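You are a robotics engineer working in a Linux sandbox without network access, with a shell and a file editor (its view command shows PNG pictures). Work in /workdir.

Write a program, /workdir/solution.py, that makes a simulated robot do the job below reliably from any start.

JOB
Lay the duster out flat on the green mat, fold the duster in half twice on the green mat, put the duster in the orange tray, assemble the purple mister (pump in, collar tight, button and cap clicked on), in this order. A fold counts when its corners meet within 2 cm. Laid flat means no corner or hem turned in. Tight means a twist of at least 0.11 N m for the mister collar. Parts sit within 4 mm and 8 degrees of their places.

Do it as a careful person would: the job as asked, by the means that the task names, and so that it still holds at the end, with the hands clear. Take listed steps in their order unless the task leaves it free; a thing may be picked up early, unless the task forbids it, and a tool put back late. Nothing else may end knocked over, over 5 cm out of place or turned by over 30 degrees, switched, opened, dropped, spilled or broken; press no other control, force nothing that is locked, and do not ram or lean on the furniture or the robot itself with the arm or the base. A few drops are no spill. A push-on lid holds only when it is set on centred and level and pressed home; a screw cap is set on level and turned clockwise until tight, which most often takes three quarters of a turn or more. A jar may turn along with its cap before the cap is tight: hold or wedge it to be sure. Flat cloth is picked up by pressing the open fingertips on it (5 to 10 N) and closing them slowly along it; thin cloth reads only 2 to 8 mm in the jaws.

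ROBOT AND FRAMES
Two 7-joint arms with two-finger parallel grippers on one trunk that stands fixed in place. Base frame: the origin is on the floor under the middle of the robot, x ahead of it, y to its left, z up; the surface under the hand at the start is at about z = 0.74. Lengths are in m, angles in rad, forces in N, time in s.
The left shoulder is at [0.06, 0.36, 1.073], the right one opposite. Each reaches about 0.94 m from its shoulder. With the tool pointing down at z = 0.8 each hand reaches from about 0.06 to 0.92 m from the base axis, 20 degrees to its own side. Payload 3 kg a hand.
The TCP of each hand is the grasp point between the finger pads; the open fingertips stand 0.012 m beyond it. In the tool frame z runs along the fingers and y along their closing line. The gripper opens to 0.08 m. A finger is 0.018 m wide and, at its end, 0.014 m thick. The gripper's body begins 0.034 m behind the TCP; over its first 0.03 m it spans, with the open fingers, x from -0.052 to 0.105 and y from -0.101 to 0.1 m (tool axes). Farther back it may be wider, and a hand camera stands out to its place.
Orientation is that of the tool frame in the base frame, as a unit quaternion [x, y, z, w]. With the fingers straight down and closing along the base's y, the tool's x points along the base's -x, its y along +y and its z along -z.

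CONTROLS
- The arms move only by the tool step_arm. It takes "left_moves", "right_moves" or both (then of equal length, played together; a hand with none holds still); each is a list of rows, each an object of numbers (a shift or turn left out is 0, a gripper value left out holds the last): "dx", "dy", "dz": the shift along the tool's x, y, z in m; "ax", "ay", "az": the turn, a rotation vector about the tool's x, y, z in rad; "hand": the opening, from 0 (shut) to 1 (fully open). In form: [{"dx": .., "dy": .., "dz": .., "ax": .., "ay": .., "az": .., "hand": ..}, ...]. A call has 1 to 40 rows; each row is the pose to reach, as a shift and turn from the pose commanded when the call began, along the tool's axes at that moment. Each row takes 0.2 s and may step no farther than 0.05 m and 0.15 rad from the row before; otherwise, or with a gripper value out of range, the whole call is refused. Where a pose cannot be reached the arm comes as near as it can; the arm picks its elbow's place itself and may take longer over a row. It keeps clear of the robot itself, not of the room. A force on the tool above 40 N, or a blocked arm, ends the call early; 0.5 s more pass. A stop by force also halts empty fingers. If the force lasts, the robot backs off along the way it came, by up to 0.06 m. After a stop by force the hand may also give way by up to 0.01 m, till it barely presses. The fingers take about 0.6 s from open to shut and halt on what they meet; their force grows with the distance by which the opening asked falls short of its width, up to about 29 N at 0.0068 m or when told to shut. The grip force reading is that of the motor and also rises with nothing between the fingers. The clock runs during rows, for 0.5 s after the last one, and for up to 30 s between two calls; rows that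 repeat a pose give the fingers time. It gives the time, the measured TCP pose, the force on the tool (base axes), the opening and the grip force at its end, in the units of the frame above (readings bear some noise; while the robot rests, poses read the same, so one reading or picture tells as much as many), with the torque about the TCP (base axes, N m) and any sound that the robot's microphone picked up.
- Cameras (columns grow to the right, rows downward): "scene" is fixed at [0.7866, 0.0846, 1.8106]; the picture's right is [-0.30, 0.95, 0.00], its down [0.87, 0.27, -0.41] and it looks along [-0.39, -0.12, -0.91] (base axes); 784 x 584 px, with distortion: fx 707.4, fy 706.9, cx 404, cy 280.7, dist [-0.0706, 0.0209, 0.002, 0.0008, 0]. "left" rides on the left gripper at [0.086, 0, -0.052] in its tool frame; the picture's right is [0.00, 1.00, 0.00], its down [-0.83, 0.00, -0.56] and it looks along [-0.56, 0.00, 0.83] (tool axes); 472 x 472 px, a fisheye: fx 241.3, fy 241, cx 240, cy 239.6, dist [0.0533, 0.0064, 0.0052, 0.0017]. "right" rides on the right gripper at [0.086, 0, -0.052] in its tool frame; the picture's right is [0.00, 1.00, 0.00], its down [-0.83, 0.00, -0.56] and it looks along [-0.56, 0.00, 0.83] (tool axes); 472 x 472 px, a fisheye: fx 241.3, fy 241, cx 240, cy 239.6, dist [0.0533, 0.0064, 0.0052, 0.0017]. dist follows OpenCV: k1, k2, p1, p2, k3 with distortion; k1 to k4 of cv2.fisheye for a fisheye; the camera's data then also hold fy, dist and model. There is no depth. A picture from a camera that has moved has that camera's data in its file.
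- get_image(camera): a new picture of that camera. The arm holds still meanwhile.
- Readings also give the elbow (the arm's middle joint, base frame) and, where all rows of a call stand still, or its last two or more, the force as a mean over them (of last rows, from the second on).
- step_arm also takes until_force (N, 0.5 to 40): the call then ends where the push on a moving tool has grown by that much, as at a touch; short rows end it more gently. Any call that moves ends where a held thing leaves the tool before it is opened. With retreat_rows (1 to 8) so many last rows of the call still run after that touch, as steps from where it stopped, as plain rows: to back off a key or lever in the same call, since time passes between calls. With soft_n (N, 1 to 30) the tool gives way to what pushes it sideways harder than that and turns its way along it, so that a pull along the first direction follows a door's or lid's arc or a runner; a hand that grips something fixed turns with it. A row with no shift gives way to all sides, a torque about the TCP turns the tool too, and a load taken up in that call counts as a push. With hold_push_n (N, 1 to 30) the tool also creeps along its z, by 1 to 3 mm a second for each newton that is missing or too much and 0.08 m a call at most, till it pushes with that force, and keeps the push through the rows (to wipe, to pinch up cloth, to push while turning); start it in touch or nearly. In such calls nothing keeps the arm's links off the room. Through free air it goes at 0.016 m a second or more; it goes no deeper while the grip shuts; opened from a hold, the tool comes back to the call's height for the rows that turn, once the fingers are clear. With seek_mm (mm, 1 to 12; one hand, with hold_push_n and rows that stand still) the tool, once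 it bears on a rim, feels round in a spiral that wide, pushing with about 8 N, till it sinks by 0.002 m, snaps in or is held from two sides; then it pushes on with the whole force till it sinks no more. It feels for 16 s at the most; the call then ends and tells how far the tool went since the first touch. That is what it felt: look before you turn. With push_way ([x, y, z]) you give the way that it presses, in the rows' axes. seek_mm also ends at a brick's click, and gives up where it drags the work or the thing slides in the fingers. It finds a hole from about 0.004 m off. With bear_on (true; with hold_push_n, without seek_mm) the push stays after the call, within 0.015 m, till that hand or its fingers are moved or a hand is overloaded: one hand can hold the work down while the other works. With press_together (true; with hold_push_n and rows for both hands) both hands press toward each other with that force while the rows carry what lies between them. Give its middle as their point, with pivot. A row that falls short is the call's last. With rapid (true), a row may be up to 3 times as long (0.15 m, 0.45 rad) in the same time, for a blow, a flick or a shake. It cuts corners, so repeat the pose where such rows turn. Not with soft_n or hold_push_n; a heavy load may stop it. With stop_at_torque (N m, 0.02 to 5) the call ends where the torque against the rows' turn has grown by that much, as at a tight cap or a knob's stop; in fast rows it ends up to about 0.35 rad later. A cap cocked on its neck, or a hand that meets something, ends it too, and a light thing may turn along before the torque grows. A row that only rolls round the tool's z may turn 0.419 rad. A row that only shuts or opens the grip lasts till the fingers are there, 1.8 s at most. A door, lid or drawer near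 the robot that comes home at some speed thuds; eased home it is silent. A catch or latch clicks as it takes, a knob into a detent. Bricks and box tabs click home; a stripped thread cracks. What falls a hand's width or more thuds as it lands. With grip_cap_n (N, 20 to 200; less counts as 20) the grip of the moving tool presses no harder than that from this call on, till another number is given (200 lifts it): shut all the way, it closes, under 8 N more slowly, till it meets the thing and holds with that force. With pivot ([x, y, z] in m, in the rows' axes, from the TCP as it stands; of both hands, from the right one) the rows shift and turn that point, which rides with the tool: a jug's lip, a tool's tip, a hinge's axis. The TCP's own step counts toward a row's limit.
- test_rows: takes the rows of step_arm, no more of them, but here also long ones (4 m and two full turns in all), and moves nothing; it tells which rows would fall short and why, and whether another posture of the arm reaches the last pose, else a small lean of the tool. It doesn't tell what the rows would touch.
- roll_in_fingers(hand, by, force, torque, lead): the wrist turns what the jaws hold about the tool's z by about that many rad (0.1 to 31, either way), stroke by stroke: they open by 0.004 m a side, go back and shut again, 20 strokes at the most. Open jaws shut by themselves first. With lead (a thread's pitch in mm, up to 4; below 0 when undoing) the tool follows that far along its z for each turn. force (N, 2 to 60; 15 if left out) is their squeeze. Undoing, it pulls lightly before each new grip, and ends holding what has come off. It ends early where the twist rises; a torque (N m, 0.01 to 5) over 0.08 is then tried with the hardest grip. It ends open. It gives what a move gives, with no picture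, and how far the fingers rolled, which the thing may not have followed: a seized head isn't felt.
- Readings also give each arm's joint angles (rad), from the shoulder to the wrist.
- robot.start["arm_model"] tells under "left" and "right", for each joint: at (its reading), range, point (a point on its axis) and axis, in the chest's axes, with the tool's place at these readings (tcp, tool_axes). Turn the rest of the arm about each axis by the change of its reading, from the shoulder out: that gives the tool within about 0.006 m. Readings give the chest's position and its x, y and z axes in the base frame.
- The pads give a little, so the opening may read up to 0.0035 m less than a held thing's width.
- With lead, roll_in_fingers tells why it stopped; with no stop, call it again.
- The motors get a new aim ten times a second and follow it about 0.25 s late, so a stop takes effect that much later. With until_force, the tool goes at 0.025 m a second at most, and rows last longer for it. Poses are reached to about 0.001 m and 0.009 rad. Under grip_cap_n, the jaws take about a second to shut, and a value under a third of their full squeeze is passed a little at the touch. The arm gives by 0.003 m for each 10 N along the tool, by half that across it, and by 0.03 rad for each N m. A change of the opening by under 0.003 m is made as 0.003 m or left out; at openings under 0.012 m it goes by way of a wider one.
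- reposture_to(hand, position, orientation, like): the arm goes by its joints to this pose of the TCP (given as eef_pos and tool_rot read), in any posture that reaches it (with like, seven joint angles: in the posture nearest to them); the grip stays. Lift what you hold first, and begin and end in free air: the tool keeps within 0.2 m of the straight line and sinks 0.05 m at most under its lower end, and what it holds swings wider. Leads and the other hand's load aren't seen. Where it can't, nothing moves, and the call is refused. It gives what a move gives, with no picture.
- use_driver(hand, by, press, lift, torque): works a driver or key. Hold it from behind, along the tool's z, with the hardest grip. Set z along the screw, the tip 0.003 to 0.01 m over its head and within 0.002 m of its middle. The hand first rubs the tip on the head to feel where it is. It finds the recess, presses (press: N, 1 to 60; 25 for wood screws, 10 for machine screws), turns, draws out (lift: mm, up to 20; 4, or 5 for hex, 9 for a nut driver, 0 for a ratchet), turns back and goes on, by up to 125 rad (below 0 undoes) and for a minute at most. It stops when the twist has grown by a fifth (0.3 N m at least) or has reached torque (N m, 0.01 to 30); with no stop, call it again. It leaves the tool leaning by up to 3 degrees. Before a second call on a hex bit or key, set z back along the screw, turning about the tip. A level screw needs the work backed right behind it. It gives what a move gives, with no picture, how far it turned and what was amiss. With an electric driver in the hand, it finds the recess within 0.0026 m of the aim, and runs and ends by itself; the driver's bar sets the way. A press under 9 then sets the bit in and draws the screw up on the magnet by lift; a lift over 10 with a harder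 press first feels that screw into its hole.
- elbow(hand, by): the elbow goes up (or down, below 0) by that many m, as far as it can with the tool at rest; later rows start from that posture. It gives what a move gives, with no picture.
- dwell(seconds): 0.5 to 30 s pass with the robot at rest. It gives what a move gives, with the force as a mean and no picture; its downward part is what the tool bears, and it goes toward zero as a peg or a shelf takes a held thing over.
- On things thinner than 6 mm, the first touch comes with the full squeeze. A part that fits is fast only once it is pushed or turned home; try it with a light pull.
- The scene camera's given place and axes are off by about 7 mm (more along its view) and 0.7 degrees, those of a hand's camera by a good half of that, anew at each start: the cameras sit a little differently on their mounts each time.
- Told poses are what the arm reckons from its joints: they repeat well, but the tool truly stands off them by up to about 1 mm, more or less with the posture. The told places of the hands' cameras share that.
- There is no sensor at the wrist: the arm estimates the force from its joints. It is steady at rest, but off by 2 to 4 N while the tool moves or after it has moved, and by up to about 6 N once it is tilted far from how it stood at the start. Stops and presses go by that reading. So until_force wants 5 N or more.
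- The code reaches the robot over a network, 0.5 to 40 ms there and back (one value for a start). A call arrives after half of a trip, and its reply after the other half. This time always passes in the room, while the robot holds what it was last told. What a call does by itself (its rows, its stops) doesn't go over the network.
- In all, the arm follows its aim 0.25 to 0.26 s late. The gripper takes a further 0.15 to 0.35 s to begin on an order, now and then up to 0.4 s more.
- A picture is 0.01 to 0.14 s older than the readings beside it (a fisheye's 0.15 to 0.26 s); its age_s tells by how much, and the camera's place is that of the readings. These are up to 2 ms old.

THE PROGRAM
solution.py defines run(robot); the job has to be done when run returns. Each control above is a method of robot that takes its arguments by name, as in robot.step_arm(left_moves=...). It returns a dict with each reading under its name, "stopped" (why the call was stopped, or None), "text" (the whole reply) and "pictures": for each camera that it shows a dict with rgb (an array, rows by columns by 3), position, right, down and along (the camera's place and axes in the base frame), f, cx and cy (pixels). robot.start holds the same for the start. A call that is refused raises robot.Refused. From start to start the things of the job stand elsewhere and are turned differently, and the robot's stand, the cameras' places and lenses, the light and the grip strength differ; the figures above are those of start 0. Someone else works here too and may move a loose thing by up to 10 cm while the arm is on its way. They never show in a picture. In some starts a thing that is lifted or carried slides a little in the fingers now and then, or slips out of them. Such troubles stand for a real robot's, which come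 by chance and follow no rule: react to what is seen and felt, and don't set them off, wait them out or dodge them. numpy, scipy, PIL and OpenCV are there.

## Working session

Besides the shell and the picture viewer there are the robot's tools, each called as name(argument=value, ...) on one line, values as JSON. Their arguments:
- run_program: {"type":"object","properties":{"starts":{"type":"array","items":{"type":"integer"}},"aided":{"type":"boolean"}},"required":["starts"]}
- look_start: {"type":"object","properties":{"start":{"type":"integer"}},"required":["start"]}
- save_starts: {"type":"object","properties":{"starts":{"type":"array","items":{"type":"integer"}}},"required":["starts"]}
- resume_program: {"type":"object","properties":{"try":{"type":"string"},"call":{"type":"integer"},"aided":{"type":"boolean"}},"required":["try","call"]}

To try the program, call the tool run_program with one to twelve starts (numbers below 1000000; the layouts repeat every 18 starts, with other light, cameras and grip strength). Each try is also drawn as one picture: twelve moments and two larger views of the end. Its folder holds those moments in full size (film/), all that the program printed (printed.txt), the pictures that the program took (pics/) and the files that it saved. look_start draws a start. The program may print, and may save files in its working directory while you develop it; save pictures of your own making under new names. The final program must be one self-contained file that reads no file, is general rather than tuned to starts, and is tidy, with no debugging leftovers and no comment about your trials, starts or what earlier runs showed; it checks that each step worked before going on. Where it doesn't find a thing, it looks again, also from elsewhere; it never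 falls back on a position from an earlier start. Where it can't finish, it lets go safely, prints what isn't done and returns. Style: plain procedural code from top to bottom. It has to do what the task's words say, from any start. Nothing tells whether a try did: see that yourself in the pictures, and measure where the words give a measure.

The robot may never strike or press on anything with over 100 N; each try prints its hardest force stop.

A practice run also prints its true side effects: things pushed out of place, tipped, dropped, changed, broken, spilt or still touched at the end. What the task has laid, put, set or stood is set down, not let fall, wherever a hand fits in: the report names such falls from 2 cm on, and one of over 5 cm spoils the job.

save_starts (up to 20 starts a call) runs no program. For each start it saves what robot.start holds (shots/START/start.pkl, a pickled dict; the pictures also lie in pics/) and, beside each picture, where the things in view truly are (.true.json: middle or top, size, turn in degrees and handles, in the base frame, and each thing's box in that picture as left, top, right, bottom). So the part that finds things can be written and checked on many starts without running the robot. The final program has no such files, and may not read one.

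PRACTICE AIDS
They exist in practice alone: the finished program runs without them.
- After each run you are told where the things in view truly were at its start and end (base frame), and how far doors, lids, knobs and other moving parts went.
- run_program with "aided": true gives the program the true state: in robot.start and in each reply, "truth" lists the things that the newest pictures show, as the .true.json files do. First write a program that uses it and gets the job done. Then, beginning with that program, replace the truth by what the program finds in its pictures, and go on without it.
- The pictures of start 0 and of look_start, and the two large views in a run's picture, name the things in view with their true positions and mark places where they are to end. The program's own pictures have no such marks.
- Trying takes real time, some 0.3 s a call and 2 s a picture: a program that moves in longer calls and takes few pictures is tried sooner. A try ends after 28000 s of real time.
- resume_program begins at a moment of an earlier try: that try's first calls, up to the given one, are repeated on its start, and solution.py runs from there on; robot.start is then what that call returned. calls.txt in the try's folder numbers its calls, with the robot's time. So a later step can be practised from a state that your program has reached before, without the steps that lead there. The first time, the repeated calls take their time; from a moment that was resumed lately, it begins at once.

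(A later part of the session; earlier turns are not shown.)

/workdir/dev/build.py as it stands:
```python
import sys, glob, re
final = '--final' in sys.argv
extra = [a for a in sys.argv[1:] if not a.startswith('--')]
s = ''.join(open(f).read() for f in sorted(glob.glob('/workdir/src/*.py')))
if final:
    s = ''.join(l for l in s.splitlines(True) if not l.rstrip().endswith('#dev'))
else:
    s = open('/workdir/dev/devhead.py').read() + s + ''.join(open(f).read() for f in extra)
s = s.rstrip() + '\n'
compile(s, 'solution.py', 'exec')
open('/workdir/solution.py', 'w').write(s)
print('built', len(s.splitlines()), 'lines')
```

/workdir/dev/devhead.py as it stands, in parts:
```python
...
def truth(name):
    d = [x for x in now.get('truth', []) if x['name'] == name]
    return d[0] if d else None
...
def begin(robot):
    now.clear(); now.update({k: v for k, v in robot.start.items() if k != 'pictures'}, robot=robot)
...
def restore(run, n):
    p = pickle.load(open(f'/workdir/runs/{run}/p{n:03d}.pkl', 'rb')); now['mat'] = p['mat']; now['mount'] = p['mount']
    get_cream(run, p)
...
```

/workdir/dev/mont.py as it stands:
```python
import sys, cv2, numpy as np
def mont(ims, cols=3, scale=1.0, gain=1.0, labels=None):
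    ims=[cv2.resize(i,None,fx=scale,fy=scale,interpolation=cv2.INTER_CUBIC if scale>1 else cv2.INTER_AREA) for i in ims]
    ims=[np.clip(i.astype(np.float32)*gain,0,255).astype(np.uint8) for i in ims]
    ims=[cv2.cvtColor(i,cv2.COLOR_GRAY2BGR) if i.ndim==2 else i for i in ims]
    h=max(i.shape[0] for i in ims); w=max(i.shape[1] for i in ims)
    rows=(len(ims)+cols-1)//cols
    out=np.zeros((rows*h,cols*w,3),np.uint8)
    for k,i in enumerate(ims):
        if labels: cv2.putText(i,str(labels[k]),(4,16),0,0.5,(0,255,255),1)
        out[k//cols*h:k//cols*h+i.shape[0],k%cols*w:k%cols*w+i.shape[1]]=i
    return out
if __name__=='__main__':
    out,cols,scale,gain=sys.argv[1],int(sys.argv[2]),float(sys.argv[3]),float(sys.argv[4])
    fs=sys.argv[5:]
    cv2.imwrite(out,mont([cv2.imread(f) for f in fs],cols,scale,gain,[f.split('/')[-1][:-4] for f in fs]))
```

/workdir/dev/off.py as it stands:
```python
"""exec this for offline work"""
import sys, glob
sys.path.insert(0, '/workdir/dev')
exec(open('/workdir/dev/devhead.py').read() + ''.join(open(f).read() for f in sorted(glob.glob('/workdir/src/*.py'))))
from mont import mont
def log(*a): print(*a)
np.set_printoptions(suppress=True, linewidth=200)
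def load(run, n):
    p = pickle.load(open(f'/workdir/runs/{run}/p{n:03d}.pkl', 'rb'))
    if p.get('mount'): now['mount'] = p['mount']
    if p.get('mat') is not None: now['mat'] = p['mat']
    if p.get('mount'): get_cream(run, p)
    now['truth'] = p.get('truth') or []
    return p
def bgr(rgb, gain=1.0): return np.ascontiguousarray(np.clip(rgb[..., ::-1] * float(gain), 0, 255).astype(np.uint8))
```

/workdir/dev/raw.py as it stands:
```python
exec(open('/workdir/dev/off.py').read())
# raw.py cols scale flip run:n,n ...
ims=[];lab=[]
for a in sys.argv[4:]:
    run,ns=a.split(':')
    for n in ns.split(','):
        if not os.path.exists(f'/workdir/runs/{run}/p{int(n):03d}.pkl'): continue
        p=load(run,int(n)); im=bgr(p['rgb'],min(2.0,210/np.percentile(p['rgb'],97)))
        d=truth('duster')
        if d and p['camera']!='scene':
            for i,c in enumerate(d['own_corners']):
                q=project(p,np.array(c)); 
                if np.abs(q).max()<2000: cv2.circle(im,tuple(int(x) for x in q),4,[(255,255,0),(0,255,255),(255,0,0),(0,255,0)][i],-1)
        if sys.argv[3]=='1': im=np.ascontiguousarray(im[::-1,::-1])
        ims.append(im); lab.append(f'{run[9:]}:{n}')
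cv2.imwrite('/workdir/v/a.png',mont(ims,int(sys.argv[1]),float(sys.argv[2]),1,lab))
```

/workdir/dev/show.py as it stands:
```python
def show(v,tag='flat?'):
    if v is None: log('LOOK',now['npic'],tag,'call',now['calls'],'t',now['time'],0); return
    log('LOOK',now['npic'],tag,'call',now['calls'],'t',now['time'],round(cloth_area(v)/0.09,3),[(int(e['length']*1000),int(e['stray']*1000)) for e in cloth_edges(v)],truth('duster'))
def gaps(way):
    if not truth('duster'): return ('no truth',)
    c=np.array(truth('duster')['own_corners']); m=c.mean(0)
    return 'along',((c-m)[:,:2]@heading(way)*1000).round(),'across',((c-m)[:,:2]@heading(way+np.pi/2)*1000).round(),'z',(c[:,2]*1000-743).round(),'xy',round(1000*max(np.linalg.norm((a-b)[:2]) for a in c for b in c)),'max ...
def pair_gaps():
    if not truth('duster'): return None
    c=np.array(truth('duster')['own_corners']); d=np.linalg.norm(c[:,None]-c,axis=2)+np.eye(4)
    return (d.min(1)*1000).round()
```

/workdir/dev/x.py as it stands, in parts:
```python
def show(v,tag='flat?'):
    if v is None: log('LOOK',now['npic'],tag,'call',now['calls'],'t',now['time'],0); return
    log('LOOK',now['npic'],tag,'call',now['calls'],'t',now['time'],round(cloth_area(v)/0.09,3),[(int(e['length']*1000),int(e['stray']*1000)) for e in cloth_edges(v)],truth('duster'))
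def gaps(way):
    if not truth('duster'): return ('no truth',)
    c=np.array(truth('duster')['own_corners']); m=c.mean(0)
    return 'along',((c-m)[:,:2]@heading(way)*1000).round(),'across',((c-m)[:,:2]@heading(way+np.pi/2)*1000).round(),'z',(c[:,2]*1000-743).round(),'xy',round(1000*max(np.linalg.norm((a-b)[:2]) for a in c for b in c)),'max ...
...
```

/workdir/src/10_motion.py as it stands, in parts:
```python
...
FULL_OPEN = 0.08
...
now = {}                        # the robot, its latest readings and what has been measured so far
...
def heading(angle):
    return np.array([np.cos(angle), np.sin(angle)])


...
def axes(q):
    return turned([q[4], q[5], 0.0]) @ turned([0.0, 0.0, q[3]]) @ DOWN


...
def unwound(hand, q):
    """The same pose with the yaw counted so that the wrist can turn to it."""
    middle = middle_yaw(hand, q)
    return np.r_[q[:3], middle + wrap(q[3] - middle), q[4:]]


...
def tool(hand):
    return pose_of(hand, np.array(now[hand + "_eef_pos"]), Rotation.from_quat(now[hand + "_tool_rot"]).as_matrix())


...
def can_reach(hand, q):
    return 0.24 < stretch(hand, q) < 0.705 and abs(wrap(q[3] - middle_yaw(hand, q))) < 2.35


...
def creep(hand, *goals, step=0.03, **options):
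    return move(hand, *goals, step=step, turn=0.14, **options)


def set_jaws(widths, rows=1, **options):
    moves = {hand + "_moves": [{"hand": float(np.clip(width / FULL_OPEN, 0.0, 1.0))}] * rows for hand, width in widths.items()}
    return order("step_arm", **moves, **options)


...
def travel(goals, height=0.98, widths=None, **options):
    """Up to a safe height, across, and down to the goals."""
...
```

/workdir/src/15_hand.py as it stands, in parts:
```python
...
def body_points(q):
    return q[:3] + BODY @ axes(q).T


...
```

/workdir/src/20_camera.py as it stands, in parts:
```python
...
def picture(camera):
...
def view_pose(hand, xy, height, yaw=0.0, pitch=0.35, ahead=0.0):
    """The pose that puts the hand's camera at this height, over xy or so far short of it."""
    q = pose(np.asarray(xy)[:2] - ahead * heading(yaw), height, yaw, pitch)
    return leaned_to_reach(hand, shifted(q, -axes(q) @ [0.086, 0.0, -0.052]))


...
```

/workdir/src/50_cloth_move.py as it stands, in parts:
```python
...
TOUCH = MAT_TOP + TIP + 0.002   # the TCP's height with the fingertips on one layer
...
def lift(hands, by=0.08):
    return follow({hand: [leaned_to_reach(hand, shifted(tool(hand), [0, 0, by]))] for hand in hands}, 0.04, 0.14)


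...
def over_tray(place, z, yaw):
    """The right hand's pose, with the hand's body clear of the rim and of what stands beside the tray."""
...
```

View /workdir/v/a.png

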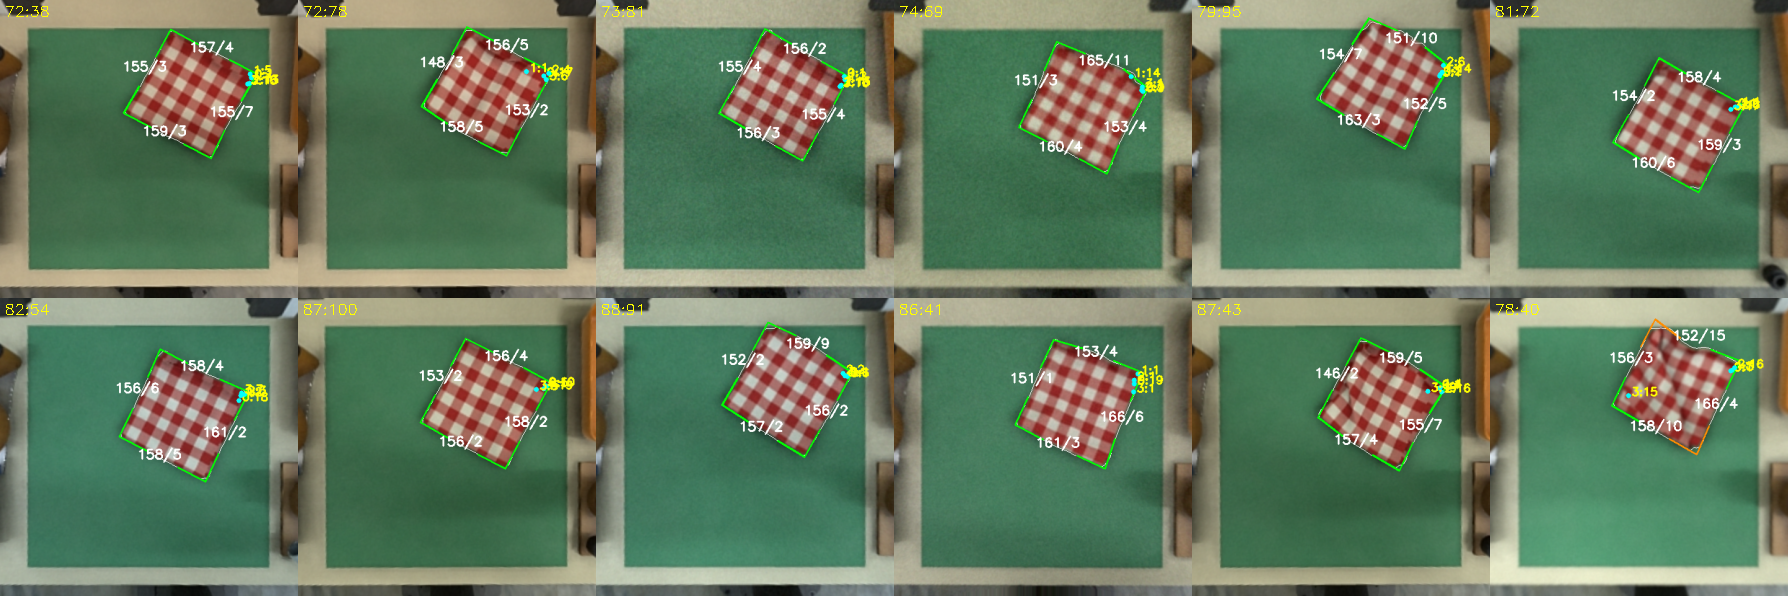

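```bash
cd /workdir; grep -n -B3 "^TNECK 41" runs/095_start72/log.txt | cut -c1-170; grep "^TRAYBOX 39" runs/095_start72/log.txt | cut -c1-100; cat > dev/e52.py <<'EOF'
PATHS={
'A':((-0.04, 0.15, 0.797, -1.5), (-0.042, 0.084, 0.797, -1.6), (-0.04, 0.058, 0.77, -1.6), (-0.025, -0.005, 0.765, -1.4),(0.012, -0.046, 0.765, -1.1), (0.06, -0.063, 0.765, -0.85), (0.06, -0.063, 0.761, -0.85)),
'B':((-0.008, 0.143, 0.805, -1.45), (-0.006, 0.084, 0.82, -1.5), (-0.005, 0.02, 0.82, -1.5), (0.0, -0.02, 0.79, -1.4),(0.02, -0.05, 0.768, -1.15), (0.06, -0.063, 0.765, -0.85), (0.06, -0.063, 0.761, -0.85)),
}
def run(robot):
    begin(robot); restore('095_start72',39); now['peek']=1
    now['tray']=(np.array([0.6398,-0.2648]),np.radians(-4)); now['bottle']=np.array([0.44,-0.188,0.874,0.0,0.0,1.0])
    middle,turn=now['tray']; q=tool('right')
    steps=[over_tray(q[:2]+0.004*heading(q[3]+np.pi),TOUCH+0.012,q[3])]
    for x,y,z,way in PATHS[VARIANT]:
        steps.append(over_tray(middle + x * heading(turn) + y * heading(turn + np.pi / 2), z, turn + way + np.pi))
    travel({'left':view_pose('left',middle+[-0.03,0.12],1.05,-1.57,-0.3,0.27)},widths={'left':FULL_OPEN})
    log('BOTTLE',[round(float(np.linalg.norm(body_points(s)[:,:2]-now['bottle'][:2],axis=1).min()),3) for s in steps])
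    picture('left')
    for part in (steps[:2],steps[2:3],steps[3:4],steps[4:5],steps[5:]):
        creep('right',*part,step=0.02); picture('left')
    set_jaws({'right':0.03}); lift(['right'],0.15); picture('left'); log('RESULT',*gaps(turn),truth('duster')['lies_open'])
EOF
cat > dev/go52.sh <<'EOF'
cat dev/show.py dev/mh.py dev/e52.py > dev/x.py; echo "VARIANT='$1'" >> dev/x.py; python3 dev/build.py dev/x.py
EOF
sh dev/go52.sh A; cat > /tmp/t2.py <<'EOF'
exec(open('/workdir/dev/off.py').read())
q=view_pose('left',np.array([0.61,-0.145]),1.05,-1.57,-0.3,0.27); print(q,can_reach('left',unwound('left',q)),axes(q)@[-0.56,0,0.83])
q=view_pose('left',np.array([0.61,-0.145]),1.0,1.57,0.0,-0.27); print(q,can_reach('left',unwound('left',q)),axes(q)@[-0.56,0,0.83])
EOF
python3 /tmp/t2.py
```

```text
269-#217 t=296.0 (8s)  n1  R [0.6367, -0.0766, 0.7556] [1.83, -0.0, 0.0] F[-0.7, -1.5, 1.9] w0.0048 J[0.4, 0.8, 0.0, 1.8, -0.0, 0.6, -1.4] | stops so far: 1, the hardest 
270-PINCH -0.002 [('right', 0.7556, 0.0048, 1.9)]
271-#218 image right -> p041
272:TNECK 41 0.0048 along [ 3.  4. -1. -6.] across [-3. -1. -1.  5.] z [ 7.  7. 11. 36.] xy 13 max 32
TRAYBOX 39 [ 0.64054333 -0.26490001] [0.21245628 0.20811083 0.21245628 0.20811083] {'name': 'duster 
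built 2166 lines
[ 0.60986265  0.02747396  1.02573724 -1.57       -0.2999999  -0.0002389 ] True [ 0.00062135 -0.78026996 -0.62743797]
[0.61028349 0.21099989 0.948      1.57       0.         0.        ] False [ 0.00044594  0.55999982 -0.83      ]
```

```bash
cd /workdir; sed -i 's/-0.3,0.27)/-0.3,0.33)/' dev/e52.py; sh dev/go52.sh A
```

```text
built 2166 lines
```

resume_program(try="095_start72", call=218, aided=true)

```text
start 72: the program ran to its end; ended at 310 s after 16 calls; force stops 1, the hardest at 40 N; side effects: none; picture: runs/096_start72/film.png
truly, at the start (base frame, m): duster middle [0.553, 0.103, 0.759], its own corners [[0.503, 0.028, 0.744], [0.453, 0.104, 0.749], [0.626, 0.138, 0.744], [0.663, 0.053, 0.745]], 32% lying open; green mat top [0.525, 0.068, 0.743], turned 90.0 degrees; duster tray top [0.64, -0.265, 0.744], turned -94.0 degrees; mister pump middle [0.459, -0.335, 0.817], turned -90.0 degrees; mister collar middle [0.368, -0.254, 0.76], turned -96.0 degrees; spray button middle [0.353, -0.185, 0.756], turned -23.0 degrees; mister cap middle [0.404, -0.337, 0.762], turned -43.0 degrees; coriander pot middle [0.535, -0.425, 0.767], turned 90.0 degrees; salt pot middle [0.455, -0.425, 0.767], turned 90.0 degrees; cumin pot middle [0.615, -0.425, 0.767], turned 90.0 degrees; chilli pot middle [0.535, -0.507, 0.767], turned 90.0 degrees; spice spoon middle [0.686, -0.43, 0.779], turned -90.0 degrees; pepper pot middle [0.455, -0.507, 0.767], turned 90.0 degrees; turmeric pot middle [0.375, -0.425, 0.767], turned 90.0 degrees; spice spoon middle [0.686, -0.5, 0.779], turned -90.0 degrees; mister bottle middle [0.44, -0.188, 0.81], turned -90.0 degrees
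truly, at the end (base frame, m): duster middle [0.647, -0.268, 0.755], its own corners [[0.698, -0.348, 0.749], [0.701, -0.351, 0.751], [0.706, -0.347, 0.751], [0.711, -0.341, 0.76]], 21% lying open; green mat top [0.525, 0.068, 0.743], turned 90.0 degrees; duster tray top [0.64, -0.265, 0.744], turned -94.0 degrees; mister pump middle [0.459, -0.335, 0.817], turned -90.0 degrees; mister collar middle [0.368, -0.254, 0.76], turned -96.0 degrees; spray button middle [0.353, -0.185, 0.756], turned -23.0 degrees; mister cap middle [0.404, -0.337, 0.762], turned -43.0 degrees; spice spoon middle [0.686, -0.43, 0.779], turned -90.0 degrees; orange tray middle [0.64, -0.265, 0.757], turned -94.0 degrees; cumin pot middle [0.615, -0.425, 0.767], turned 90.0 degrees; spice spoon middle [0.686, -0.5, 0.779], turned -90.0 degrees; spoon rest middle [0.685, -0.465, 0.753], turned -90.0 degrees; coriander pot middle [0.535, -0.425, 0.767], turned 90.0 degrees; chilli pot middle [0.535, -0.507, 0.767], turned 90.0 degrees; salt pot middle [0.455, -0.425, 0.767], turned 90.0 degrees; mister bottle middle [0.44, -0.188, 0.81], turned -90.0 degrees
truly, parts that move: brown carton back bottom flap turns from 90 (shut) to 0 (open) degrees: 0 at the start, 0 to 0 on the way, 0 at the end; brown carton right bottom flap turns from 90 (shut) to 0 (open) degrees: -0 at the start, -0 to -0 on the way, -0 at the end; brown carton back wall turns from 90 (shut) to 0 (open) degrees: 178 at the start, 178 to 178 on the way, 178 at the end; brown carton right wall turns from 90 (shut) to 0 (open) degrees: 2 at the start, 2 to 2 on the way, 2 at the end; brown carton back top flap turns from 90 (shut) to 0 (open) degrees: 0 at the start, 0 to 0 on the way, 0 at the end; brown carton right top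 flap turns from 90 (shut) to 0 (open) degrees: -0 at the start, -0 to -0 on the way, -0 at the end; brown carton front bottom flap turns from 90 (shut) to 0 (open) degrees: 0 at the start, 0 to 0 on the way, 0 at the end
```

```bash
cd /workdir; grep "^BOTTLE\|^RESULT" runs/096_start72/log.txt; python3 dev/raw.py 4 0.95 1 096_start72:1,2,3,4,5,6,7
```

```text
BOTTLE [0.119, 0.081, 0.06, 0.063, 0.091, 0.168, 0.235, 0.235]
RESULT along [-6. -3.  2.  7.] across [-2. -4. -0.  6.] z [ 6.  8.  8. 17.] xy 15 max 18 0.21
```

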